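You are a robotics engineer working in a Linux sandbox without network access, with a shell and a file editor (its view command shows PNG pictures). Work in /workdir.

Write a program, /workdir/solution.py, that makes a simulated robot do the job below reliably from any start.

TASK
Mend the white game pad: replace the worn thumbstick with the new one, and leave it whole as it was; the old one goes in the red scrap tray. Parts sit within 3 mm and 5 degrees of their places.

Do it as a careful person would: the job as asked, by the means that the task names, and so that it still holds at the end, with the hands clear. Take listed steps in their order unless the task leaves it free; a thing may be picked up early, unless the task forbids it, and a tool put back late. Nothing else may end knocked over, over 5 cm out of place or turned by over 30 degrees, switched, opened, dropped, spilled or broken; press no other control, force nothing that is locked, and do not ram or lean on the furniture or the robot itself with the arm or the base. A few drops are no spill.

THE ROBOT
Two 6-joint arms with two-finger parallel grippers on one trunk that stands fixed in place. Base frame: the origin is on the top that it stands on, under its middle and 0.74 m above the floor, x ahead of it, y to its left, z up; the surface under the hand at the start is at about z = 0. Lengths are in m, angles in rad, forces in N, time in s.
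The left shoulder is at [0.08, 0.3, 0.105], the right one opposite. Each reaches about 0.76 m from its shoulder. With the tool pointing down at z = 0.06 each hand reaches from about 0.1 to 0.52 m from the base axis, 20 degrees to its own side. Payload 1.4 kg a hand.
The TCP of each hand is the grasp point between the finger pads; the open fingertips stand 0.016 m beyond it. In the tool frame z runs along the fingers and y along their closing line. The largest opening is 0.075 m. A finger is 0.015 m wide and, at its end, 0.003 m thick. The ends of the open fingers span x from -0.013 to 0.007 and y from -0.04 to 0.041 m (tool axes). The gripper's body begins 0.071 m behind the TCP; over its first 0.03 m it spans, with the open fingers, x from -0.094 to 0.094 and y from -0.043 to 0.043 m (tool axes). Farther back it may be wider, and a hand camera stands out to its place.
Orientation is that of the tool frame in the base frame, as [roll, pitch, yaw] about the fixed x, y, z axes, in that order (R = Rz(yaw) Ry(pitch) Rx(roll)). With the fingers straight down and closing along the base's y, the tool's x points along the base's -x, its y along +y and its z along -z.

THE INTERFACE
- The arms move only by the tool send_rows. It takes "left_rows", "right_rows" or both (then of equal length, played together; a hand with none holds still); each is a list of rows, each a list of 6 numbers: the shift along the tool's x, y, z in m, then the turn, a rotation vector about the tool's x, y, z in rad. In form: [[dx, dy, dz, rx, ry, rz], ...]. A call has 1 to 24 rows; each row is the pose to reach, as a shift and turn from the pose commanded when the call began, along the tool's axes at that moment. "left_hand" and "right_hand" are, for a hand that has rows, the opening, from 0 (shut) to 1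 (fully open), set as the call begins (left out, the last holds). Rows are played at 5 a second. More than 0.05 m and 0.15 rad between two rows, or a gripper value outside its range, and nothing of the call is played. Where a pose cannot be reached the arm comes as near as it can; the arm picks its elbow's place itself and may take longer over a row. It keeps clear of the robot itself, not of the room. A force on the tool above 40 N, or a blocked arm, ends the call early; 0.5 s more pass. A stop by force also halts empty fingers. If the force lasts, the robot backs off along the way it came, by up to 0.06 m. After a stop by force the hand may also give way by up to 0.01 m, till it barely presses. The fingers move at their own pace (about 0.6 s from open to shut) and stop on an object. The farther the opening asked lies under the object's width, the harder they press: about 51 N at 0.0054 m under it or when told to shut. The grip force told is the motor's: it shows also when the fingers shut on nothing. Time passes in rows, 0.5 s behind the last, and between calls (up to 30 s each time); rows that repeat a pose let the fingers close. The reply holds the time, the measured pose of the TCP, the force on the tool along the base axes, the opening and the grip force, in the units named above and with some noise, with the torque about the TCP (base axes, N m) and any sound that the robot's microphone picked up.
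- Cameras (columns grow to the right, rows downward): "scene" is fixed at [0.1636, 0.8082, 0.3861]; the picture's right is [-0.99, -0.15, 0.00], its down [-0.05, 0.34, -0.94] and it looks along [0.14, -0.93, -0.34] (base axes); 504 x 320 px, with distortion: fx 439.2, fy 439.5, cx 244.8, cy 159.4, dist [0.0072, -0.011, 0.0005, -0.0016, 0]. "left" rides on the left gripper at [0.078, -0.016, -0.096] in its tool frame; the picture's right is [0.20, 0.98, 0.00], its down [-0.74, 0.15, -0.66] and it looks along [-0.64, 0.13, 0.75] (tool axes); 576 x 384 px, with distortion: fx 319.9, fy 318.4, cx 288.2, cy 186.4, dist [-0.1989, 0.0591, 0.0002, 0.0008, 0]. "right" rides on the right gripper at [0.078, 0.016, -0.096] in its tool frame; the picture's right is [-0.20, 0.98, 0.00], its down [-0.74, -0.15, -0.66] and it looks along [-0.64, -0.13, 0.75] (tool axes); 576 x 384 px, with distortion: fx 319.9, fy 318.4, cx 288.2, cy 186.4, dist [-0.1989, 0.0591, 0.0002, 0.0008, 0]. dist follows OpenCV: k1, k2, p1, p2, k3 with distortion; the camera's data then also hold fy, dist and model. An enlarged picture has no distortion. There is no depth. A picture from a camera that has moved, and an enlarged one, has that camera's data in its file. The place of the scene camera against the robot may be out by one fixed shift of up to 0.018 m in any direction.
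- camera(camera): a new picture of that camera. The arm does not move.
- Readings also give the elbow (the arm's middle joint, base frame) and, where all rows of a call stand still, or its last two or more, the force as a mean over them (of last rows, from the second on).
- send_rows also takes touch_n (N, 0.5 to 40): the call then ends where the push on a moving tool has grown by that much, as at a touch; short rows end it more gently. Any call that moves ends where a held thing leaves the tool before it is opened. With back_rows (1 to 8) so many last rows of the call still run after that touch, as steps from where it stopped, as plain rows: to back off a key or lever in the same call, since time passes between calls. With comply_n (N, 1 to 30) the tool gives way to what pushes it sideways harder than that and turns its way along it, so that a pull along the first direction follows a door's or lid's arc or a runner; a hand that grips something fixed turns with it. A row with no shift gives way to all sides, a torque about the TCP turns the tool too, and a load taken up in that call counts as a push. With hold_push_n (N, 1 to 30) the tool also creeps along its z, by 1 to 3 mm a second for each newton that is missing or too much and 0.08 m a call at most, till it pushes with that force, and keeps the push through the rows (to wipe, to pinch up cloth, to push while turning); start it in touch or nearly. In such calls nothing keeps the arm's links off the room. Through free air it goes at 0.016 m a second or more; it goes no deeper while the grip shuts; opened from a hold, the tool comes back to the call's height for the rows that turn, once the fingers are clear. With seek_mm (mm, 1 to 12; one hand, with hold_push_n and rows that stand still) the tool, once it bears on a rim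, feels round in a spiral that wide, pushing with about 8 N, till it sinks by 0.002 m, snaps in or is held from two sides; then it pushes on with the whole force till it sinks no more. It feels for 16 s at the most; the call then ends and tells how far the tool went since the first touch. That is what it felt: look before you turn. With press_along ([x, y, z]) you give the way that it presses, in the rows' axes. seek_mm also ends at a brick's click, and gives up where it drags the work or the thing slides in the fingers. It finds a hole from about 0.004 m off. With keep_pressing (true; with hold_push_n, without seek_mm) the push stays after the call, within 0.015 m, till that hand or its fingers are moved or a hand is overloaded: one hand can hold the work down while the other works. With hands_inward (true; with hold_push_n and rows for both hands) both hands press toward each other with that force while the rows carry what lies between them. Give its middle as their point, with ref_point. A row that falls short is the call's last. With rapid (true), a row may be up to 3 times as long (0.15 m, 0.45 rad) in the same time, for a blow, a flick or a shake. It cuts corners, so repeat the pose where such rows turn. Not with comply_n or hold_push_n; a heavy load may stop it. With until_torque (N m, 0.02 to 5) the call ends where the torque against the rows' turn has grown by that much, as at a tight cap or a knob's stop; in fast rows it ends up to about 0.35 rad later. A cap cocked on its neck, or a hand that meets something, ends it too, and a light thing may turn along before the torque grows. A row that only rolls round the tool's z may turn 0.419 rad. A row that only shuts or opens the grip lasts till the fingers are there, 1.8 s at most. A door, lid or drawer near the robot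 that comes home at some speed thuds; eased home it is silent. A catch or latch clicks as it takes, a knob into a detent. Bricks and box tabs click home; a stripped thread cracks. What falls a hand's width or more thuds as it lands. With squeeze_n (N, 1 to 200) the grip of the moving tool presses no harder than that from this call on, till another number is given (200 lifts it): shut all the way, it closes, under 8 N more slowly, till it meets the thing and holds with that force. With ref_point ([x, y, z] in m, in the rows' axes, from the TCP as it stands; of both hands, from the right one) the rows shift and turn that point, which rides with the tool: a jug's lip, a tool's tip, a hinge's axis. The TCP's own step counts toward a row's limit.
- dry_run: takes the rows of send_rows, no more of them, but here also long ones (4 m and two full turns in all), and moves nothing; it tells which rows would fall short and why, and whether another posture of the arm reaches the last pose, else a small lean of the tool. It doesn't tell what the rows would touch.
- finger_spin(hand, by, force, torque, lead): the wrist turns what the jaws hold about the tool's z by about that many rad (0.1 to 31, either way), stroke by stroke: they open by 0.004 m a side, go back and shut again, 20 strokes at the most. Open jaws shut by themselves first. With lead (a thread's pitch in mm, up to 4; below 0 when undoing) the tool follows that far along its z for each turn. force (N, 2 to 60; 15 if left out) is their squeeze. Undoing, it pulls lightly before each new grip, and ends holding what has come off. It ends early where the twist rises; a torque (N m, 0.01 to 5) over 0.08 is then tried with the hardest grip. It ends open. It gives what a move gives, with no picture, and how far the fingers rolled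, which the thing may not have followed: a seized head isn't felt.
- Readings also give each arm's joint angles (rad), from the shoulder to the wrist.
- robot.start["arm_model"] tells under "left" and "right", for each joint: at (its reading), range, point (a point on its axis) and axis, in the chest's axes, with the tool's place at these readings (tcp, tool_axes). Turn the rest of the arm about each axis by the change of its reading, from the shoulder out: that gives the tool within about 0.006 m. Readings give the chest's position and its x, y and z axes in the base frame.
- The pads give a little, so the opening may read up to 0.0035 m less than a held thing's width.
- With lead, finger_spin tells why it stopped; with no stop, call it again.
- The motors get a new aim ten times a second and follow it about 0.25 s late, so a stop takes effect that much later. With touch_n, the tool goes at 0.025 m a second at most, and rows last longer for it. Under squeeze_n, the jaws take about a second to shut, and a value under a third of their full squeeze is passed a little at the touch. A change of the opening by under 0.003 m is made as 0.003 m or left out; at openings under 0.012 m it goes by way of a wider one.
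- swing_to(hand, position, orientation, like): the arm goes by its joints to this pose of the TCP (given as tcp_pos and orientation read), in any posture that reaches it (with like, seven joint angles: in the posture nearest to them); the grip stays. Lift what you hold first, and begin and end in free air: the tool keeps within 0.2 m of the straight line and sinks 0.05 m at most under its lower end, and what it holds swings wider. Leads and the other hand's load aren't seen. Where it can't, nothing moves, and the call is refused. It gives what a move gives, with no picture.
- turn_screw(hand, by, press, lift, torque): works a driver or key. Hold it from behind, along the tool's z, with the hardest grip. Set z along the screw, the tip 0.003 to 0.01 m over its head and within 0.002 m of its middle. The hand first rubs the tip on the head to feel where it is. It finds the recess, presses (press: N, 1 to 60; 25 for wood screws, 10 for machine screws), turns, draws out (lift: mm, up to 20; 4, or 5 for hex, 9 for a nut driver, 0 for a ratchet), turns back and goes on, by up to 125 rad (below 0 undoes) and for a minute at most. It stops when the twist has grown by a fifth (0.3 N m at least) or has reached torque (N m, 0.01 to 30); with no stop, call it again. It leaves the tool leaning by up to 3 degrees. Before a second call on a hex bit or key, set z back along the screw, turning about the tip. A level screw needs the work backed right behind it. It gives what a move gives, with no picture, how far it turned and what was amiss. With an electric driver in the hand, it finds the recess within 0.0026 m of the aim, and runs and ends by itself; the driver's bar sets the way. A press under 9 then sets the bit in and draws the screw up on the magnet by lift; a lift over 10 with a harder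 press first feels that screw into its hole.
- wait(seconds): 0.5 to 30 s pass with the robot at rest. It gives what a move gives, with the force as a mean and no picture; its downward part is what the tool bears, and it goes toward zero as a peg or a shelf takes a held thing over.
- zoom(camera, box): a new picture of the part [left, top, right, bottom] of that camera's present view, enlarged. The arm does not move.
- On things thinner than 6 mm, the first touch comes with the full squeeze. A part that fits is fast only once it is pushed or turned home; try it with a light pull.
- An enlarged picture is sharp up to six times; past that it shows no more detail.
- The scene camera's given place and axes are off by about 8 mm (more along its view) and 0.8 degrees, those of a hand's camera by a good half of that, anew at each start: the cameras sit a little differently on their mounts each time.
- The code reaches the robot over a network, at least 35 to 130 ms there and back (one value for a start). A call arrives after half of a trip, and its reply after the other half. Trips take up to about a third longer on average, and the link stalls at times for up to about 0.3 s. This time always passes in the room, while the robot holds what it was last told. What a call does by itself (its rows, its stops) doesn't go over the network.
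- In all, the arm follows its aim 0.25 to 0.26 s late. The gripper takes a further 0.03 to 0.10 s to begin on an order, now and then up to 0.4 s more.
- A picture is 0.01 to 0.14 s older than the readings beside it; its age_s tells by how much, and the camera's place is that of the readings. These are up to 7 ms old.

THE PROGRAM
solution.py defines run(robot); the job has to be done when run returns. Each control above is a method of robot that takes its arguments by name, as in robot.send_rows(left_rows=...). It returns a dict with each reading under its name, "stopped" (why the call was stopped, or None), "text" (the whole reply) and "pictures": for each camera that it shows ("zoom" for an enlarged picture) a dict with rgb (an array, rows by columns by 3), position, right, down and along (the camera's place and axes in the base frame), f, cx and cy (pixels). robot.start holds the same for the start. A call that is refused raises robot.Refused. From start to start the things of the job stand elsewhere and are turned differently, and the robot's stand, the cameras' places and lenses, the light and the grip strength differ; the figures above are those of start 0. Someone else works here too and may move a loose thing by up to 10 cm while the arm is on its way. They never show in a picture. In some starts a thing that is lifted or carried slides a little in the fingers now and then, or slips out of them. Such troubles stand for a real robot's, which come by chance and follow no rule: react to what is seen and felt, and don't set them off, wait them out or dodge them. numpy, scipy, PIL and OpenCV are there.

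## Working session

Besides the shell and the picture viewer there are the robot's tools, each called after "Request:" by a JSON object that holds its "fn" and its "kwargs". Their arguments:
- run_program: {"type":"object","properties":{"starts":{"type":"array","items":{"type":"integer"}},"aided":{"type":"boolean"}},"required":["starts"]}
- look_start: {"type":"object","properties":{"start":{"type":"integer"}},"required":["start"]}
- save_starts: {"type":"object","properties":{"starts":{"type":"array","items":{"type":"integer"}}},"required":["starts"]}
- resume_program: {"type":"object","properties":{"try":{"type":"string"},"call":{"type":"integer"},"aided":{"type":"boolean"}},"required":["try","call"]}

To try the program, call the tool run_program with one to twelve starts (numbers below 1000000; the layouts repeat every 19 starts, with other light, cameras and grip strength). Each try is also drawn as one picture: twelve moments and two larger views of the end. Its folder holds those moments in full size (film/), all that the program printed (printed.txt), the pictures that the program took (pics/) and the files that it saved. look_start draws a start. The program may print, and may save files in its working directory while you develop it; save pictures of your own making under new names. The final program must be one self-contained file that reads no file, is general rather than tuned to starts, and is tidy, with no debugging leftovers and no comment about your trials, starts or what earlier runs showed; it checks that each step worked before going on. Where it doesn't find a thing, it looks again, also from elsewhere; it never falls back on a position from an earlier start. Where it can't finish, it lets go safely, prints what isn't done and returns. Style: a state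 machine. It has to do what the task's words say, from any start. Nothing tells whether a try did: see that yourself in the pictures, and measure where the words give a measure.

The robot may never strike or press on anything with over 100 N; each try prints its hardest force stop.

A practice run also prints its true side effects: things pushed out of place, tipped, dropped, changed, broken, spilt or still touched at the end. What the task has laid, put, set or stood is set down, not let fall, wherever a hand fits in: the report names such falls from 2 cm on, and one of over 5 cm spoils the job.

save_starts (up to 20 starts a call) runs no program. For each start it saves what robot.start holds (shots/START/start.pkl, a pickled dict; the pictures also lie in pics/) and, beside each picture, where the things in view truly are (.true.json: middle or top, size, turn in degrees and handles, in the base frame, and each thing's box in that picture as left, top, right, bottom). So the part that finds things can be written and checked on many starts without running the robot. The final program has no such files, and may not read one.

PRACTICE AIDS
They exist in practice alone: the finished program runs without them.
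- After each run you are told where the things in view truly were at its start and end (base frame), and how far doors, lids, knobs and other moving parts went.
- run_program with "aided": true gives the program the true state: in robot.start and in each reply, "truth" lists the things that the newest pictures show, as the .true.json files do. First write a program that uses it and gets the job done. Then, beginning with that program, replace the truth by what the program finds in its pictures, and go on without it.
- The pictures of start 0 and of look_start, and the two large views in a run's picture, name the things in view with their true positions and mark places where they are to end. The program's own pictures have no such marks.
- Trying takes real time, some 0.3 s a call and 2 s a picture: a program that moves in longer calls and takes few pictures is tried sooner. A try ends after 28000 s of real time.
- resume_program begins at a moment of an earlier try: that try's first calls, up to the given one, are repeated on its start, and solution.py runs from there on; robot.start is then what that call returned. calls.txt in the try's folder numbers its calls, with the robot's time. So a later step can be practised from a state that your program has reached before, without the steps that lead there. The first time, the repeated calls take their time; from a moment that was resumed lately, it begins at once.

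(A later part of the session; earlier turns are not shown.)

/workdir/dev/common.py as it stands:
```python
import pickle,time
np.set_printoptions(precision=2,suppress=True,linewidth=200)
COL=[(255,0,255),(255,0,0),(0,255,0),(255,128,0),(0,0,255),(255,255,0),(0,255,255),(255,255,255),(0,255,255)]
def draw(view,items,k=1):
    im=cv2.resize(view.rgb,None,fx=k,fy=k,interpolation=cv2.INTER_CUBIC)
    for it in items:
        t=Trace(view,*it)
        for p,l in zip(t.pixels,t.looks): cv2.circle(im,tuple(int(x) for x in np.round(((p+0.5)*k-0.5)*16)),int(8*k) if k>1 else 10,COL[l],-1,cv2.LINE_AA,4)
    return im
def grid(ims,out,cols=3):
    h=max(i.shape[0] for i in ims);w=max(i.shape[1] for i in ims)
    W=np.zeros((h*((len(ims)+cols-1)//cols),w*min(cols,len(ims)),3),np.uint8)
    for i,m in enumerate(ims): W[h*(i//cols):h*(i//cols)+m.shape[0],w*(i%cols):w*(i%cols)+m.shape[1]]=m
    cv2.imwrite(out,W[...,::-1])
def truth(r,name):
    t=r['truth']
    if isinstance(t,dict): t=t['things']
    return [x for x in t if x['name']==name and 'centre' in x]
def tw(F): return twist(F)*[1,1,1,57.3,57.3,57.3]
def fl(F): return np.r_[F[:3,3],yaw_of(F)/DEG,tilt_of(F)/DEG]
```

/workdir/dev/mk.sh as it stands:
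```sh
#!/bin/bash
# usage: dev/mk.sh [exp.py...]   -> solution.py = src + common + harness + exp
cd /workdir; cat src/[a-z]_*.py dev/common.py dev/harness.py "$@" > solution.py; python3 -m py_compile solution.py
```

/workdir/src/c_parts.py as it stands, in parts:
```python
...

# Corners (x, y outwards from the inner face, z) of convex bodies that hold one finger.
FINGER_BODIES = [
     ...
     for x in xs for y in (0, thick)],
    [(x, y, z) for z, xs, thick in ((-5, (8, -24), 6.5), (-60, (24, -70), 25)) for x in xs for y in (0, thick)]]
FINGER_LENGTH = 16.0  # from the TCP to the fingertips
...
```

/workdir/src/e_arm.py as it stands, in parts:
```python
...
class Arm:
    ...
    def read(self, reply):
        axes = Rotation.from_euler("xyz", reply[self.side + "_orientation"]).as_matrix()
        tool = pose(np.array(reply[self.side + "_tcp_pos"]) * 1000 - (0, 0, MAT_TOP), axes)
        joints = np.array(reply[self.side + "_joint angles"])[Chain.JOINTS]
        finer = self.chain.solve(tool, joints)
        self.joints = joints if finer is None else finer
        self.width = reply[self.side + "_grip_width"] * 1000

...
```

View /workdir/dev/m.png

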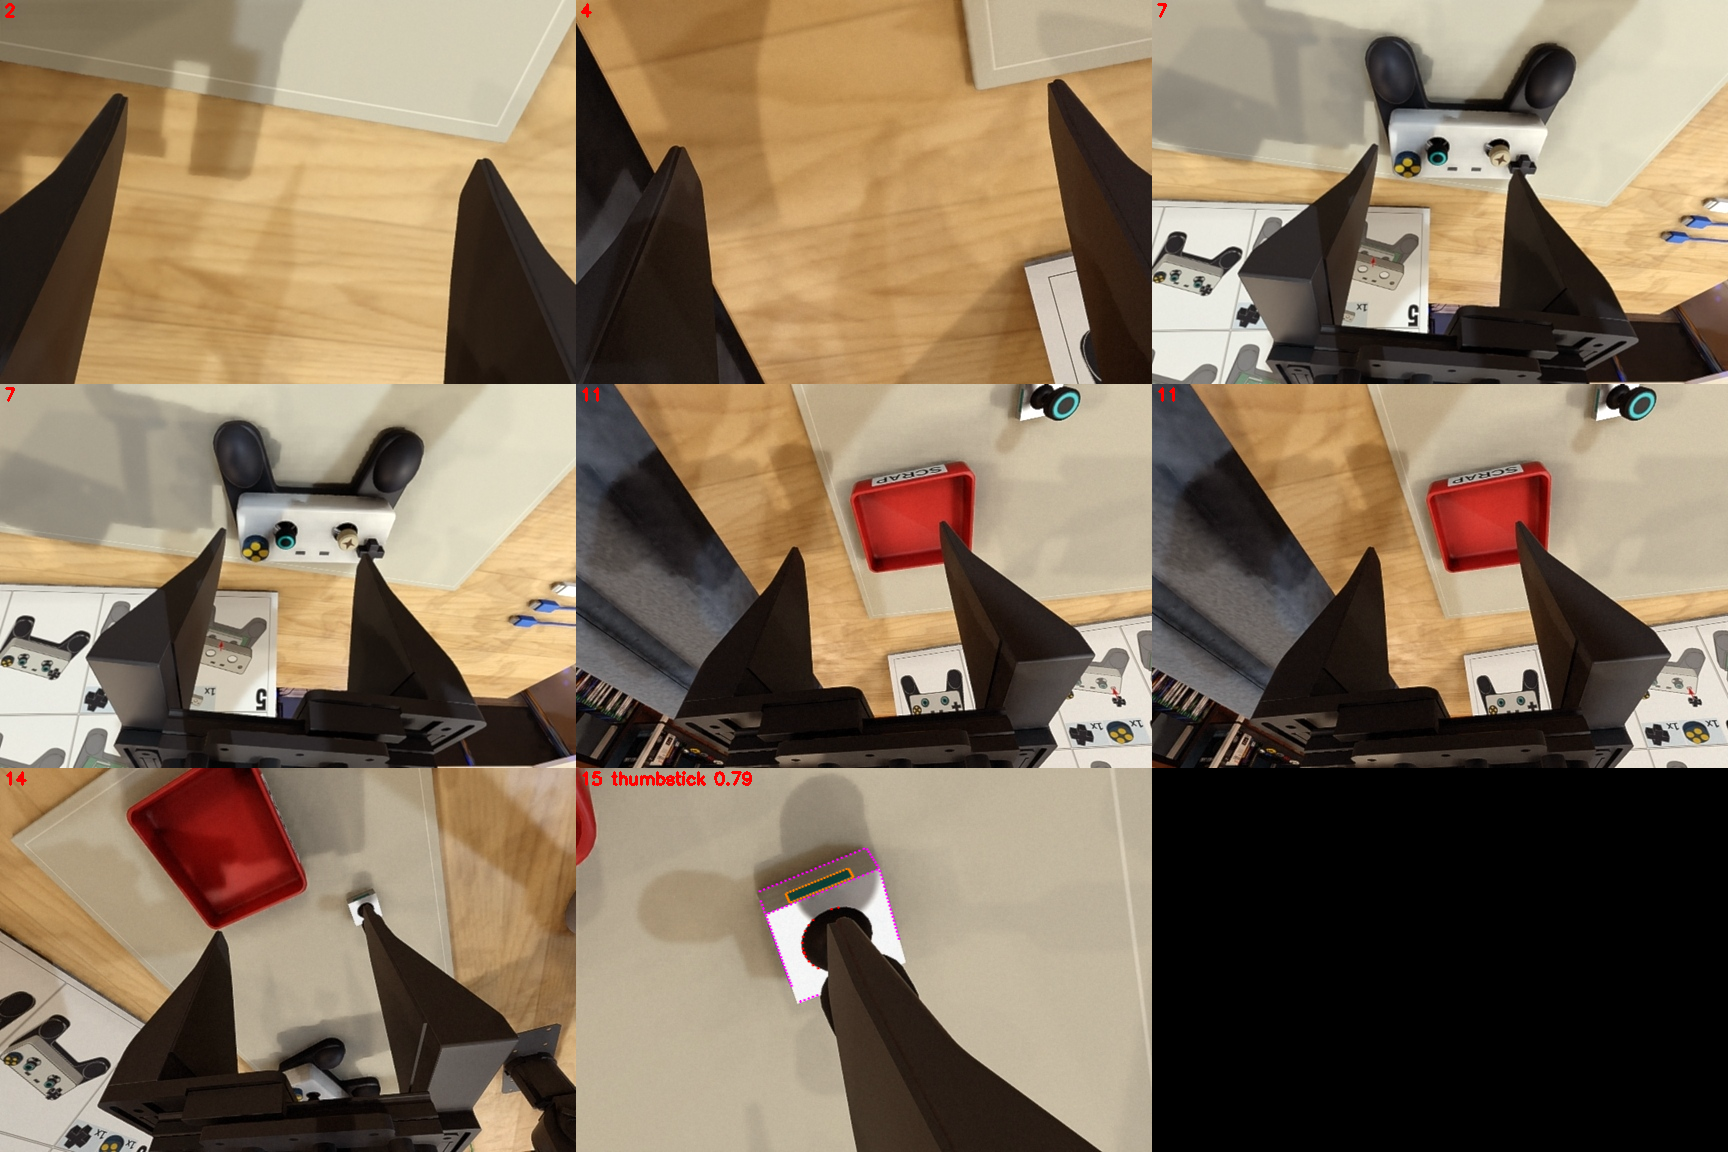

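```bash
cd /workdir && python3 - <<'EOF'
p='/workdir/src/c_parts.py';s=open(p).read()
s=s.replace('''    [(x, y, z) for z, xs, thick in ((-5, (8, -24), 6.5), (-60, (24, -70), 25)) for x in xs for y in (0, thick)]]''','''    [(x, y, z) for z, xs, thick in ((-5, (8, -24), 6.5), (-60, (24, -70), 25)) for x in xs for y in (0, thick)],
    [(x, y, z) for x in (12, -94) for y in (-40, 30) for z in (-60, -90)]]''')
s=s.replace("# Corners (x, y outwards from the inner face, z) of convex bodies that hold one finger.","# Corners (x, y outwards from the inner face, z) of convex bodies that hold one finger and its rail.")
open(p,'w').write(s)
EOF
dev/mk.sh
```

```text
(no output)
```

Request:
{"fn": "run_program", "kwargs": {"starts": [0], "aided": true}}

```text
start 0: the program crashed; ended at 75 s after 24 calls; force stops 0; side effects: none; picture: runs/031_start0/film.png
truly, at the start (base frame, m): game pad body middle [0.262, 0.23, 0.029], turned -82.0 degrees; thumbstick middle [0.225, -0.045, 0.027], turned -90.0 degrees; thumbstick middle [0.281, 0.206, 0.041], turned -82.0 degrees; stick bracket middle [0.282, 0.233, 0.029], turned -82.0 degrees; face plate middle [0.285, 0.233, 0.033], turned -82.0 degrees; direction cross middle [0.287, 0.285, 0.051], turned -82.0 degrees; button disc middle [0.301, 0.184, 0.052], turned -82.0 degrees; worn thumbstick middle [0.274, 0.258, 0.041], turned -82.0 degrees; red scrap tray middle [0.305, -0.14, 0.019], turned -90.0 degrees; beige work mat middle [0.305, 0.115, 0.003], turned -90.0 degrees; game pad leaflet middle [0.589, 0.149, 0.133], turned -93.0 degrees; white usb plug middle [0.424, 0.6, 0.006], turned 180.0 degrees; blue usb plug middle [0.461, 0.6, 0.006], turned -180.0 degrees; blue usb plug middle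 [0.499, 0.6, 0.006], turned 180.0 degrees
truly, at the end (base frame, m): game pad body middle [0.262, 0.23, 0.029], turned -82.0 degrees; thumbstick middle [0.225, -0.045, 0.027], turned -90.0 degrees; thumbstick middle [0.281, 0.206, 0.041], turned -82.0 degrees; stick bracket middle [0.282, 0.233, 0.029], turned -82.0 degrees; face plate middle [0.285, 0.233, 0.033], turned -82.0 degrees; direction cross middle [0.287, 0.285, 0.051], turned -82.0 degrees; button disc middle [0.301, 0.184, 0.052], turned -82.0 degrees; worn thumbstick middle [0.274, 0.258, 0.041], turned -82.0 degrees; red scrap tray top [0.305, -0.14, 0.01], turned -90.0 degrees; red scrap tray middle [0.305, -0.14, 0.019], turned -90.0 degrees; beige work mat middle [0.305, 0.115, 0.003], turned -90.0 degrees; game pad leaflet middle [0.589, 0.149, 0.133], turned -93.0 degrees; white usb plug middle [0.424, 0.6, 0.006], turned 180.0 degrees; blue usb plug middle [0.461, 0.6, 0.006], turned -180.0 degrees; blue usb plug middle [0.499, 0.6, 0.006], turned 180.0 degrees
Traceback (most recent call last):
  File "solution.py", line 1524, in run
    else: Mender(robot).run()
          ~~~~~~~~~~~~~~~~~^^
  File "solution.py", line 1159, in run
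    state = getattr(self, "state_" + state)()
  File "solution.py", line 1488, in g
    r=f(s,*a,**k)
  File "solution.py", line 1487, in g
    if before: before(s,*a,**k)
               ~~~~~~^^^^^^^^^^
  File "solution.py", line 1495, in _b
    save(s,_n[6:]);log('[%d] %s'%(s.left.robot.n,_n[6:].upper()),(s.part.name,s.goal) if s.steps else '','t=%.0f real=%.0f'%(s.left.robot.last['time'],time.time()-T0))
                                                                                                                             ~~~~~~~~~~~~~~~~~^^^^^^^^
KeyError: 'time'
```

```bash
cd /workdir && ls && wc -l src/*.py dev/*.py | tail -40 && cat dev/harness.py dev/common.py dev/mk.sh
```

```text
__pycache__
dev
pics
runs
shots
solution.py
src
start0
    35 dev/model0.py
    30 dev/model1.py
    63 dev/model2.py
    16 dev/mont.py
    14 dev/plot.py
     9 dev/rec.py
    14 dev/t1.py
    10 dev/t10.py
    13 dev/t11.py
    12 dev/t12.py
     4 dev/t13.py
    10 dev/t14.py
    13 dev/t15.py
     7 dev/t16.py
    10 dev/t17.py
    18 dev/t18.py
     7 dev/t19.py
    14 dev/t2.py
     9 dev/t20.py
    12 dev/t3.py
    37 dev/t4.py
    29 dev/t5.py
    34 dev/t6.py
     7 dev/t7.py
    15 dev/t8.py
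     9 dev/t9.py
   115 dev/x0.py
    20 dev/x1.py
    24 dev/x10.py
    22 dev/x11.py
    23 dev/x2.py
    31 dev/x3.py
    17 dev/x4.py
    25 dev/x5.py
    11 dev/x6.py
    16 dev/x7.py
    14 dev/x8.py
    19 dev/x9.py
     4 dev/y1.py
  2666 total
# ---------------- development harness (not part of the final program) ----------------
import os
PARTS={p.name:p for p in (CROSS,DISC,PLATE,CAP,BRACKET,WORN,SOUND,NEW,PAD,TRAY)}
REC=[];LOG=open('log.txt','w')
def log(*a): print(*a,file=LOG,flush=True)
class Counted:
    def __init__(s,r): s.r=r;s.n=0;s.start=r.start;s.Refused=r.Refused;s.last=r.start
    def __getattr__(s,k):
        f=getattr(s.r,k)
        def g(**kw):
            s.n+=1;r=f(**kw);s.last=r
            h=[x for x in r['text'].split('\n') if x.startswith('heard')]
            if h or r['stopped']: log('     call',s.n,k,h,r['stopped'])
            return r
        return g
class Pk(pickle.Pickler):
    def persistent_id(s,o):
        if isinstance(o,Part): return ('part',o.name)
        if isinstance(o,Arm): return ('arm',o.side)
class Up(pickle.Unpickler):
    def persistent_load(s,i): return PARTS[i[1]] if i[0]=='part' else getattr(s.m,i[1])
def save(m,state):
    n=m.left.robot.n
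    arms={a.side:{k:(v.__dict__ if k=='chain' else v) for k,v in a.__dict__.items() if k!='robot'} for a in (m.left,m.right)}
    with open('ck.pkl','ab') as f: Pk(f).dump((n,state,arms,m.__dict__))
def load(robot,run,call):
    m=Mender.__new__(Mender);m.left=Arm.__new__(Arm);m.right=Arm.__new__(Arm);m.left.side='left';m.right.side='right';got=None
    f=open(f'/workdir/runs/{run}/ck.pkl','rb')
    while got is None:
        u=Up(f);u.m=m;c=u.load()
        if c[0]==call: got=c
    n,state,arms,d=got;m.__dict__.update(d);robot.n=n
    for a in (m.left,m.right):
        a.__dict__.update(arms[a.side]);a.robot=robot;a.chain=Chain.__new__(Chain);a.chain.__dict__.update(arms[a.side]['chain'])
    return m,state
def wrap_(cls,name,after=None,before=None):
    f=getattr(cls,name)
    def g(s,*a,**k):
        if before: before(s,*a,**k)
        r=f(s,*a,**k)
        if after: after(s,r,*a,**k)
        return r
    setattr(cls,name,g)
T0=time.time()
for _n in [n for n in dir(Mender) if n.startswith('state_')]:
    def _b(s,_n=_n):
        save(s,_n[6:]);log('[%d] %s'%(s.left.robot.n,_n[6:].upper()),(s.part.name,s.goal) if s.steps else '','t=%.0f real=%.0f'%(s.left.robot.last['time'],time.time()-T0))
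    wrap_(Mender,_n,before=_b)
def _pic(s,v,*a,**k):
    v.rec=dict(n=s.robot.n,side=s.side,jpg=cv2.imencode('.jpg',v.rgb,[1,97])[1],v={k:x for k,x in v.__dict__.items() if k not in('rgb','image')},tool=s.tool,mount=s.mount,width=s.width,fits=[],truth=s.robot.last.get('truth'))
    REC.append(v.rec)
wrap_(Arm,'picture',_pic)
def _match(s,fit,view,part,guess,*a):
    view.rec['fits'].append(dict(part=part.name,frame=fit.frame,guess=guess,score=fit.score,fitted=[p.name for p in s.fitted],carried=s.carried and s.carried.name,in_hand=s.in_hand,places={p.name:f for p,f in s.places.items()},seats={p.name:f for p,f in s.seats.items()}))
    log('   #%d'%view.rec['n'],view.rec['side'][0],part.name.split()[-1],'%.2f'%fit.score,'len %d'%fit.length,'d',tw(inv(guess)@fit.frame).round(1))
wrap_(Bench,'match',_match)
wrap_(Arm,'calibrate',lambda s,f:log('   calib #%d'%s.robot.n,s.side,'%.2f'%f.score,tw(f.frame).round(1)))
def _F(s): return np.array(s.robot.last[s.side+'_contact_force'])
wrap_(Arm,'land',lambda s,r,links,*a,**k:log('   land',tw(inv(s.chain.forward(links))@s.tool).round(1),'sag',(s.sag*1000).round()))
wrap_(Arm,'dip',lambda s,r,d:log('   dip',round(d,1),'z %.1f'%s.tool[2,3],_F(s)),lambda s,d:log('   from z %.1f'%s.tool[2,3]))
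wrap_(Arm,'strain',lambda s,r,l,f:log('   strain',s.side,np.round(f[-1],1),tw(inv(s.chain.forward(l))@s.tool).round(1),_F(s)))
wrap_(Arm,'grip',lambda s,r,*a:log('   grip',a,'w %.1f'%s.width))
wrap_(Mender,'measure',lambda s,r:log('   MEASURE',tw(r).round(1)))
wrap_(Bench,'off_seat',lambda s,r,arm,p:log('   OFF',p.name,None if r is None else tw(r).round(1)))
wrap_(Mender,'state_plan',lambda s,r:s.steps and log('   way',s.arm.side,fl(s.place_of(s.part)).round(),'->',fl(s.target).round(),s.last_leg))
_print=print
def print(*a,**k):
    _print(*a,**k)
    if 'file' not in k: _print('PRINT',*a,file=LOG,flush=True)
def run(robot):
    robot=Counted(robot)
    try:
        if 'main' in globals(): main(robot)
        elif 'RESUME' in globals():
            m,state=load(robot,*RESUME);m.run(state)
        else: Mender(robot).run()
    finally: pickle.dump(REC,open('rec.pkl','wb'))
import pickle,time
np.set_printoptions(precision=2,suppress=True,linewidth=200)
COL=[(255,0,255),(255,0,0),(0,255,0),(255,128,0),(0,0,255),(255,255,0),(0,255,255),(255,255,255),(0,255,255)]
def draw(view,items,k=1):
    im=cv2.resize(view.rgb,None,fx=k,fy=k,interpolation=cv2.INTER_CUBIC)
    for it in items:
        t=Trace(view,*it)
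        for p,l in zip(t.pixels,t.looks): cv2.circle(im,tuple(int(x) for x in np.round(((p+0.5)*k-0.5)*16)),int(8*k) if k>1 else 10,COL[l],-1,cv2.LINE_AA,4)
    return im
def grid(ims,out,cols=3):
    h=max(i.shape[0] for i in ims);w=max(i.shape[1] for i in ims)
    W=np.zeros((h*((len(ims)+cols-1)//cols),w*min(cols,len(ims)),3),np.uint8)
    for i,m in enumerate(ims): W[h*(i//cols):h*(i//cols)+m.shape[0],w*(i%cols):w*(i%cols)+m.shape[1]]=m
    cv2.imwrite(out,W[...,::-1])
def truth(r,name):
    t=r['truth']
    if isinstance(t,dict): t=t['things']
    return [x for x in t if x['name']==name and 'centre' in x]
def tw(F): return twist(F)*[1,1,1,57.3,57.3,57.3]
def fl(F): return np.r_[F[:3,3],yaw_of(F)/DEG,tilt_of(F)/DEG]
#!/bin/bash
# usage: dev/mk.sh [exp.py...]   -> solution.py = src + common + harness + exp
cd /workdir; cat src/[a-z]_*.py dev/common.py dev/harness.py "$@" > solution.py; python3 -m py_compile solution.py
```

```bash
cd /workdir && cat src/a_geom.py src/b_shape.py src/c_parts.py
```

```text
import itertools

import cv2
import numpy as np
from scipy.spatial import ConvexHull
from scipy.spatial.transform import Rotation

# --------------------------------------------------------------------------
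# Geometry.  Lengths are in mm, angles in rad, poses are 4 x 4 matrices.
# --------------------------------------------------------------------------
PI = np.pi
DEG = PI / 180


def rot(vector):
    return cv2.Rodrigues(np.asarray(vector, float))[0]


def rotvec(matrix):
    return Rotation.from_matrix(matrix[:3, :3]).as_rotvec()


def pose(position=(0, 0, 0), rotation=None):
    result = np.eye(4)
    result[:3, 3] = position
    if rotation is not None:
        result[:3, :3] = rotation
    return result


def flat(x, y, z, yaw=0.0):
    return pose((x, y, z), rot((0, 0, yaw)))


def pointing_down(position, yaw=0.0):
    """The tool straight down; at yaw 0 its camera stands on the side of -x."""
    return pose(position, rot((0, 0, yaw)) @ np.diag([-1.0, 1.0, -1.0]))


def inv(frame):
    return pose(-frame[:3, :3].T @ frame[:3, 3], frame[:3, :3].T)


def apply(frame, points):
    return np.asarray(points, float) @ frame[:3, :3].T + frame[:3, 3]


def twist(frame):
    return np.r_[frame[:3, 3], rotvec(frame)]


def from_twist(values):
    return pose(values[:3], rot(values[3:6]))


def shifted(frame, shift):
    return pose(frame[:3, 3] + shift, frame[:3, :3])


def unit(vectors):
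    vectors = np.asarray(vectors, float)
    return vectors / np.maximum(np.linalg.norm(vectors, axis=-1, keepdims=True), 1e-9)


def wrap(angle, period=2 * PI):
    return (angle + period / 2) % period - period / 2


def yaw_of(frame):
    return np.arctan2(frame[1, 0] - frame[0, 1], frame[0, 0] + frame[1, 1])


def tilt_of(frame):
    return np.arccos(np.clip(frame[2, 2], -1, 1))


def levelled(frame, z=0.0):
    return flat(frame[0, 3], frame[1, 3], z, yaw_of(frame))


def between(start, end, share):
    turn = rotvec(end[:3, :3] @ start[:3, :3].T)
    return pose(start[:3, 3] + share * (end[:3, 3] - start[:3, 3]), rot(share * turn) @ start[:3, :3])


def distance(start, end):
    """How far two poses are apart: (mm, rad)."""
    step = twist(inv(start) @ end)
    return np.linalg.norm(step[:3]), np.linalg.norm(step[3:])


def spread(*deviations):
    return np.diag(np.array(deviations, float) ** 2)


# --------------------------------------------------------------------------
# Edge models: outlines are lofted into solids whose contours can be drawn
# for any point of view.
# --------------------------------------------------------------------------
ANY, DARK, LIGHT, TEAL, YELLOW, BLUE, ORANGE, GREEN, RED = range(9)


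def circle(radius, x=0.0, y=0.0, count=40):
    angles = np.arange(count) * 2 * PI / count
    normals = np.c_[np.cos(angles), np.sin(angles)]
    return normals * radius + (x, y), normals


def polygon(corners, radii, step=1.5):
    """Points and outward normals of a counter-clockwise polygon with round corners."""
    corners = np.asarray(corners, float)
    arcs = []
    for i, radius in enumerate(np.broadcast_to(radii, len(corners))):
        before = unit(corners[i] - corners[i - 1])
        after = unit(corners[(i + 1) % len(corners)] - corners[i])
        turn = np.arctan2(before[0] * after[1] - before[1] * after[0], before @ after)
        count = int(abs(turn) / 0.25) + 2
        angles = np.arctan2(-before[0], before[1]) + np.linspace(0, turn, count)
        normals = np.c_[np.cos(angles), np.sin(angles)]
        first = corners[i] - before * radius * np.tan(abs(turn) / 2)
        arcs.append((first + np.sign(turn) * radius * (normals - normals[0]), normals))
    points, normals = [], []
    for (arc, arc_normals), (following, _) in zip(arcs, arcs[1:] + arcs[:1]):
        count = int(np.linalg.norm(following[0] - arc[-1]) / step + 0.37) + 2
        side = np.linspace(arc[-1], following[0], count)[1:-1]
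        points += [arc, side]
        normals += [arc_normals, np.tile(arc_normals[-1], (len(side), 1))]
    return np.vstack(points), np.vstack(normals)


def oblong(width, depth, radius=0.05, x=0.0, y=0.0, step=1.5):
    corners = np.array([(1, -1), (1, 1), (-1, 1), (-1, -1)]) * (width / 2, depth / 2)
    return polygon(corners + (x, y), radius, step)


def hole(outline):
    return outline[0][::-1], -outline[1][::-1]


def wall(low, high, top=0.0, bottom=0.0):
    """Profile (inset, height) of an upright wall with rounded ends."""
    quarter = np.linspace(0, PI / 2, 6)
    start = [(bottom * (1 - np.sin(a)), low + bottom * (1 - np.cos(a))) for a in quarter]
    end = [(top * (1 - np.cos(a)), high - top * (1 - np.sin(a))) for a in quarter]
    return (start if bottom else start[:1]) + (end if top else end[:1])


class Shape:
    """Candidate contour pieces of a rigid thing, and the blocks that hide what is behind."""

    # Columns of `edges`: middle, direction, both face normals, outward direction,
    # length, look as an outline, look as a crease (-1: none).
    def __init__(self):
        self.edges = np.zeros((0, 18))
        self.blocks = []

    def add(self, start, end, first, second, out, look, crease):
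        start, end, first, second, out = (
            np.reshape(a, (-1, 3)) for a in np.broadcast_arrays(start, end, first, second, out))
        length = np.linalg.norm(end - start, axis=1)
        rows = np.c_[(start + end) / 2, unit(end - start), first, second, unit(out), length,
                     np.full(len(start), look), np.full(len(start), crease)]
        self.edges = np.vstack([self.edges, rows[length > 0.25]])

    def loft(self, outline, profile, look, crease=-1, foot=True, solid=True):
        points, normals = outline
        profile = np.asarray(profile, float)
        grid = np.array([np.c_[points - normals * inset, np.full(len(points), z)]
                         for inset, z in profile])
        sides = unit(normals + np.roll(normals, -1, 0))
        slopes = unit(np.vstack([(-1, 0), np.diff(profile, axis=0), (1, 0)]))
        faces = np.array([np.c_[sides * rise, np.full(len(sides), run)] for run, rise in slopes])
        for j, ring in enumerate(grid):
            sharp = slopes[j] @ slopes[j + 1] < 0.85
            kind = (look if j == 0 and foot else crease if j else -1) if sharp else -1
            self.add(ring, np.roll(ring, -1, 0), faces[j], faces[j + 1],
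                      faces[j] + faces[j + 1], look, kind)
            if j:
                previous = np.roll(faces[j], 1, 0)
                bent = np.sum(previous * faces[j], 1) < 0.99999
                count = int(np.linalg.norm(profile[j] - profile[j - 1]) / 1.5 + 0.37) + 2
                line = np.linspace(grid[j - 1][bent], ring[bent], count)
                self.add(line[:-1], line[1:], previous[bent], faces[j][bent],
                          previous[bent] + faces[j][bent], look, -1)
        if solid:
            self.block(outline, profile[0, 1], profile[-1, 1], shrink=0.3 + 0.5 * profile[-1, 0])

    def paint(self, outline, z, look, frame=np.eye(4)):
        """An edge between two colours on a flat face."""
        points, normals = outline
        ring = apply(frame, np.c_[points, np.full(len(points), z)])
        out = np.c_[normals + np.roll(normals, -1, 0), np.zeros(len(points))] @ frame[:3, :3].T
        self.add(ring, np.roll(ring, -1, 0), frame[:3, 2], frame[:3, 2], out, look, look)

    def block(self, outline, low, high, holes=(), shrink=0.3):
        points = outline[0] - outline[1] * shrink
        corner, far = points.min(0) - 0.5, points.max(0) + 0.5
        mask = np.zeros(np.ceil((far - corner) * 5).astype(int)[::-1] + 1, np.uint8)
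        for ring, value in [(points, 1)] + [(h[0] + h[1] * 0.3, 0) for h in holes]:
            cv2.fillPoly(mask, [np.round((ring - corner) * 5).astype(np.int32)], value)
        self.blocks.append((np.eye(4), np.r_[corner, low + 0.15], np.r_[far, high - 0.15], mask))

    def placed(self, frame, hiding_only=False):
        result = Shape()
        if not hiding_only:
            result.edges = self.edges.copy()
            result.edges[:, :3] = apply(frame, self.edges[:, :3])
            for k in (3, 6, 9, 12):
                result.edges[:, k:k + 3] = self.edges[:, k:k + 3] @ frame[:3, :3].T
        result.blocks = [(b[0] @ inv(frame),) + b[1:] for b in self.blocks]
        return result

    def thinned(self, count):
        """The same shape with only about so many of its contour pieces."""
        result = Shape()
        total = np.cumsum(self.edges[:, 15])
        result.edges = self.edges[np.unique(np.searchsorted(total, np.linspace(0, total[-1], count)[1:-1]))]
        result.blocks = self.blocks
        return result

    def __add__(self, other):
        result = Shape()
        result.edges = np.vstack([self.edges, other.edges])
        result.blocks = self.blocks + other.blocks
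        return result

    def hides(self, points, eye):
        """Which of the points cannot be seen from the eye."""
        hidden = np.zeros(len(points), bool)
        for into, low, high, mask in self.blocks:
            start = apply(into, points)
            way = apply(into, eye) - start
            way[np.abs(way) < 1e-9] = 1e-9
            a, b = (low - start) / way, (high - start) / way
            enter, leave = np.minimum(a, b).max(1).clip(0), np.maximum(a, b).min(1).clip(None, 1)
            hit = np.flatnonzero((leave > enter) & ~hidden)
            along = np.linspace(enter[hit], leave[hit], 14)[..., None]
            cells = np.round((start[hit, :2] + along * way[hit, :2] - low[:2]) * 5).astype(int)
            hidden[hit] = mask[cells[..., 1], cells[..., 0]].any(0)
        return hidden

    def contour(self, eye):
        """Indices and looks of the pieces that show as edges from the eye."""
        ray = unit(eye - self.edges[:, :3])
        first, second = (np.sum(ray * self.edges[:, k:k + 3], 1) for k in (6, 9))
        outline = (first > 0) != (second > 0)
        crease = (np.minimum(first, second) > 0.06) & (self.edges[:, 17] >= 0)
        index = np.flatnonzero(outline | crease)
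        index = index[~self.hides(self.edges[index, :3], eye)]
        return index, np.where(outline, self.edges[:, 16], self.edges[:, 17])[index].astype(int)


# --------------------------------------------------------------------------
# The parts, each with its origin at the level of its underside.  The pad's
# frame lies on the mat under the face plate: x to the disc, y off the grips.
# --------------------------------------------------------------------------
STICK_PLACES = [(-26, -7), (26, -7)]
POST_PLACES = [(-51, 9), (51, 9)]
LOCK_PLACE = (0, 8)


def body_shape():
    shape = Shape()
    corners, radii = [(34.05, -28.95), (49.6, -80.6), (86.2, -80.3), (67.95, 28.85)], [6.2, 16.5, 16.4, 12]
    outline = polygon(corners + [(-x, y) for x, y in corners[::-1]], radii + radii[::-1], 2.5)
    shape.loft(outline, wall(0, 14, 3.75, 2.7), DARK, foot=False)
    shape.paint(oblong(120, 49, step=2), 14.3, GREEN)
    shape.loft(circle(3.1, *LOCK_PLACE, 24), [(0, 14.3), (0, 30.8), (1.25, 33)], LIGHT)
    for side, stick, post in zip((-1, 1), STICK_PLACES, POST_PLACES):
        shape.block(oblong(28, 38, 13, 62 * side, -56), 14, 26)
        shape.block(oblong(3, 50, 0.1, 62 * side), 14, 21)
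        shape.loft(oblong(27.7, 7.2, 1.5, 44 * side, 31.2), wall(1.6, 12.2, 2.6, 2.6), DARK, foot=False)
        shape.loft(circle(3.62, *post, 24), [(0, 14.3), (0, 43.5), (1.25, 45.4)], LIGHT)
        outer, inner = (oblong(side, side, 0.05, *stick, 1.2) for side in (29.1, 27))
        shape.loft(outer, wall(14.3, 19.6), LIGHT, solid=False)
        shape.loft(hole(inner), wall(14.3, 19.6), LIGHT, crease=LIGHT, foot=False, solid=False)
        shape.block(outer, 14, 19.6, [inner])
    return shape


def plate_shape():
    shape = Shape()
    outline = oblong(131.5, 57.6, 4.8, step=2.5)
    shape.loft(outline, wall(0, 26, 2.5), ANY, solid=False)
    holes = [circle(10.6, *place) for place in STICK_PLACES] + [circle(4.42, *place, 24) for place in POST_PLACES]
    for ring in holes:
        shape.loft(hole(ring), wall(24, 26), LIGHT, crease=LIGHT, foot=False, solid=False)
    shape.block(outline, 24, 26, holes, shrink=2.8)
    shape.block(outline, 0, 24, [oblong(127, 53, 4)], shrink=0.4)
    for x in (-11, 11):
        shape.paint(oblong(9.2, 4.3, 0.3, x, 16.05, 1), 26.3, DARK)
    return shape


def bracket_shape():
    shape = Shape()
    outline = oblong(84, 43.6, y=-2.7, step=2)
    holes = [circle(10, *place) for place in STICK_PLACES] + [circle(3.9, *LOCK_PLACE, 24)]
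    for ring in [outline] + [hole(ring) for ring in holes]:
        shape.loft(ring, wall(6.3, 8), ANY, crease=ANY, foot=False, solid=False)
    shape.block(outline, 6.3, 8, holes)
    for y in (-23.7, 18.3):
        shape.block(oblong(84.6, 2.2, y=y), 0, 7)
    return shape


def cap_shape():
    shape = Shape()
    shape.loft(circle(6.5, count=32), wall(0, 9.8, 1.5), ORANGE)
    return shape


def stick_shape(worn):
    shape = Shape()
    shape.loft(oblong(24.2, 24.2, step=1), wall(0, 10.4), ANY, crease=ANY)
    for k in range(4):
        side = pose(rotation=rot((0, 0, k * PI / 2)) @ rot((PI / 2, 0, 0)))
        shape.paint(oblong(13.7, 4.35, y=7.45, step=0.7), 12.1, TEAL, side)
    shape.loft(circle(7.42, count=32), wall(10.4, 11.5), DARK)
    shape.loft(circle(3, count=24), wall(16, 32.1), DARK, foot=False)
    shape.loft(circle(8.47), wall(32.1, 41.05, 1.75), ANY if worn else DARK, foot=False)
    if not worn:
        shape.paint(circle(6.42), 41.35, TEAL)
        shape.paint(hole(circle(4.5)), 41.35, TEAL)
    return shape


def disc_shape():
    shape = Shape()
    shape.loft(circle(11.8), wall(0, 9.3, 1.6), BLUE)
    for x, y in circle(6.92, count=4)[0]:
        shape.loft(circle(3.78, x, y, 20), wall(9.3, 10.4), YELLOW)
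    return shape


def cross_shape():
    shape = Shape()
    arm = [(11.3, -3.75, 0), (11.3, 3.75, 0), (4.5, 3.75, 0), (3.75, 4.5, 0)]
    corners = np.vstack([apply(flat(0, 0, 0, k * PI / 2), arm)[:, :2] for k in range(4)])
    shape.loft(polygon(corners, [0.4, 0.4, 0.05, 0.05] * 4, 1), wall(0, 9.7, 0.4), DARK)
    return shape


def tray_shape():
    shape = Shape()
    outer, inner = oblong(100, 90, 1, step=2.5), oblong(94, 84, 1, step=2.5)
    shape.loft(outer, wall(0, 26), RED, solid=False)
    shape.block(outer, 0, 26, [inner])
    shape.block(outer, 0, 4)
    return shape


def fingertip_shape(width):
    """Those edges of the open fingers that stand out against the mat, in the tool's frame."""
    shape = Shape()
    for side in (-1, 1):
        mirror = np.array([1, side, 1])
        for start, end, faces, out, count in (
                ((6.25, 3.35, 13.3), (6.28, 5.3, 2.2), ((1, 0, 0), (-1, 0, 0)), (0, 1, 0), 12),
                ((6.5, 1.25, 16), (6.5, 2.35, 16), ((1, 0, 0), (-1, 0, 0)), (0, 0, 1), 4),
                ((3.9, 0, 16), (-3.7, 0, 16), ((0, -1, 0), (0, 0, 1)), (0, -1, 0.2), 8),
                ((-7.5, 0, 13.4), (-26.6, 0.27, -8.7), ((0, -1, 0), (-1, 0, 0)), (0, -1, 0), 12)):
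            line = (np.linspace(start, end, count + 1) + (0, width / 2, 0)) * mirror
            shape.add(line[:-1], line[1:], faces[0] * mirror, faces[1] * mirror, out * mirror, DARK, -1)
    return shape


# Corners (x, y outwards from the inner face, z) of convex bodies that hold one finger and its rail.
FINGER_BODIES = [
    [(x, y, z) for z, xs, thick in ((16, (6.5, -5.5), 3), (0, (6.5, -19.5), 5.7), (-12, (10, -30), 8))
     for x in xs for y in (0, thick)],
    [(x, y, z) for z, xs, thick in ((-5, (8, -24), 6.5), (-60, (24, -70), 25)) for x in xs for y in (0, thick)],
    [(x, y, z) for x in (12, -94) for y in (-40, 30) for z in (-60, -90)]]
FINGER_LENGTH = 16.0  # from the TCP to the fingertips


class Part:
    """A thing of the job: how it looks, how it is held, and how it goes onto the pad."""

    def __init__(self, name, shape, folds, grip=(0, 0, 0), yaw=0.0, width=0, opening=75,
                 seat=None, entries=(), steady=None, spot=None):
        self.name, self.shape = name, shape
        self.folds = folds  # how often it looks the same in one turn
        self.grasp = pointing_down(grip, yaw)  # the tool in the part's frame
        self.width, self.opening = width, opening
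        self.seat = seat  # its pose in the pad's frame
        self.entries = entries  # heights over the seat at which it slips over or into something
        self.steady = steady  # push fits only: where a fingertip holds the pad down meanwhile
        self.spot = spot  # where it is best laid aside
        self.low, self.high = shape.edges[:, :3].min(0) * (1, 1, 0), shape.edges[:, :3].max(0)

    def corners(self, margin=0.0):
        return np.array(list(itertools.product(*zip(self.low - margin, self.high + margin))))

    def footprint(self):
        xs, ys = (np.linspace(a, b, int((b - a) / 15) + 2) for a, b in zip(self.low[:2], self.high[:2]))
        return np.array([(x, y, 0) for x in xs for y in ys])

    def gaps(self, frame, points):
        """Level distances of points from this part where it stands."""
        local = apply(inv(frame), points)[:, :2]
        return np.linalg.norm(np.maximum(self.low[:2] - local, local - self.high[:2]).clip(0), axis=1)


ON_PLATE, ON_GRIP = (0, -21, 40), (-62, -55, 31)
CROSS = Part("direction cross", cross_shape(), 4, (-2.5, 0, 18.5), width=22.2, opening=36,
             seat=flat(*POST_PLACES[0], 40), entries=(5.4,), steady=ON_PLATE, spot=(250, 185))
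DISC = Part("button disc", disc_shape(), 4, (0, 0, 18.5), width=22.7, opening=38,
            seat=flat(*POST_PLACES[1], 40), entries=(5.4,), steady=ON_PLATE, spot=(245, 240))
PLATE = Part("face plate", plate_shape(), 1, (0, 0, 24), width=57.3,
             seat=flat(0, 0, 14), entries=(17.3, 7.4), steady=ON_GRIP, spot=(365, 200))
CAP = Part("lock cap", cap_shape(), 24, (0, 1, 18.5), PI / 2, width=12, opening=25,
           seat=flat(*LOCK_PLACE, 27), entries=(6,), steady=ON_GRIP, spot=(255, 295))
BRACKET = Part("stick bracket", bracket_shape(), 1, (0, -2.7, 17.3), width=43, opening=58,
               seat=flat(0, 0, 19), entries=(30, 7.7), spot=(365, 290))
WORN, SOUND, NEW = (
    Part(name, stick_shape(name.startswith("worn")), 4, (0, 0, 46), width=15.8, opening=32,
         entries=(5.6,), spot=spot)
    for name, spot in (("worn thumbstick", (265, -10)), ("sound thumbstick", (250, 130)),
                       ("new thumbstick", (230, -50))))
PAD = Part("game pad", body_shape(), 1, (0, 0, 21), width=57.5)
PAD.high[2] = 56
TRAY = Part("scrap tray", tray_shape(), 2)
```

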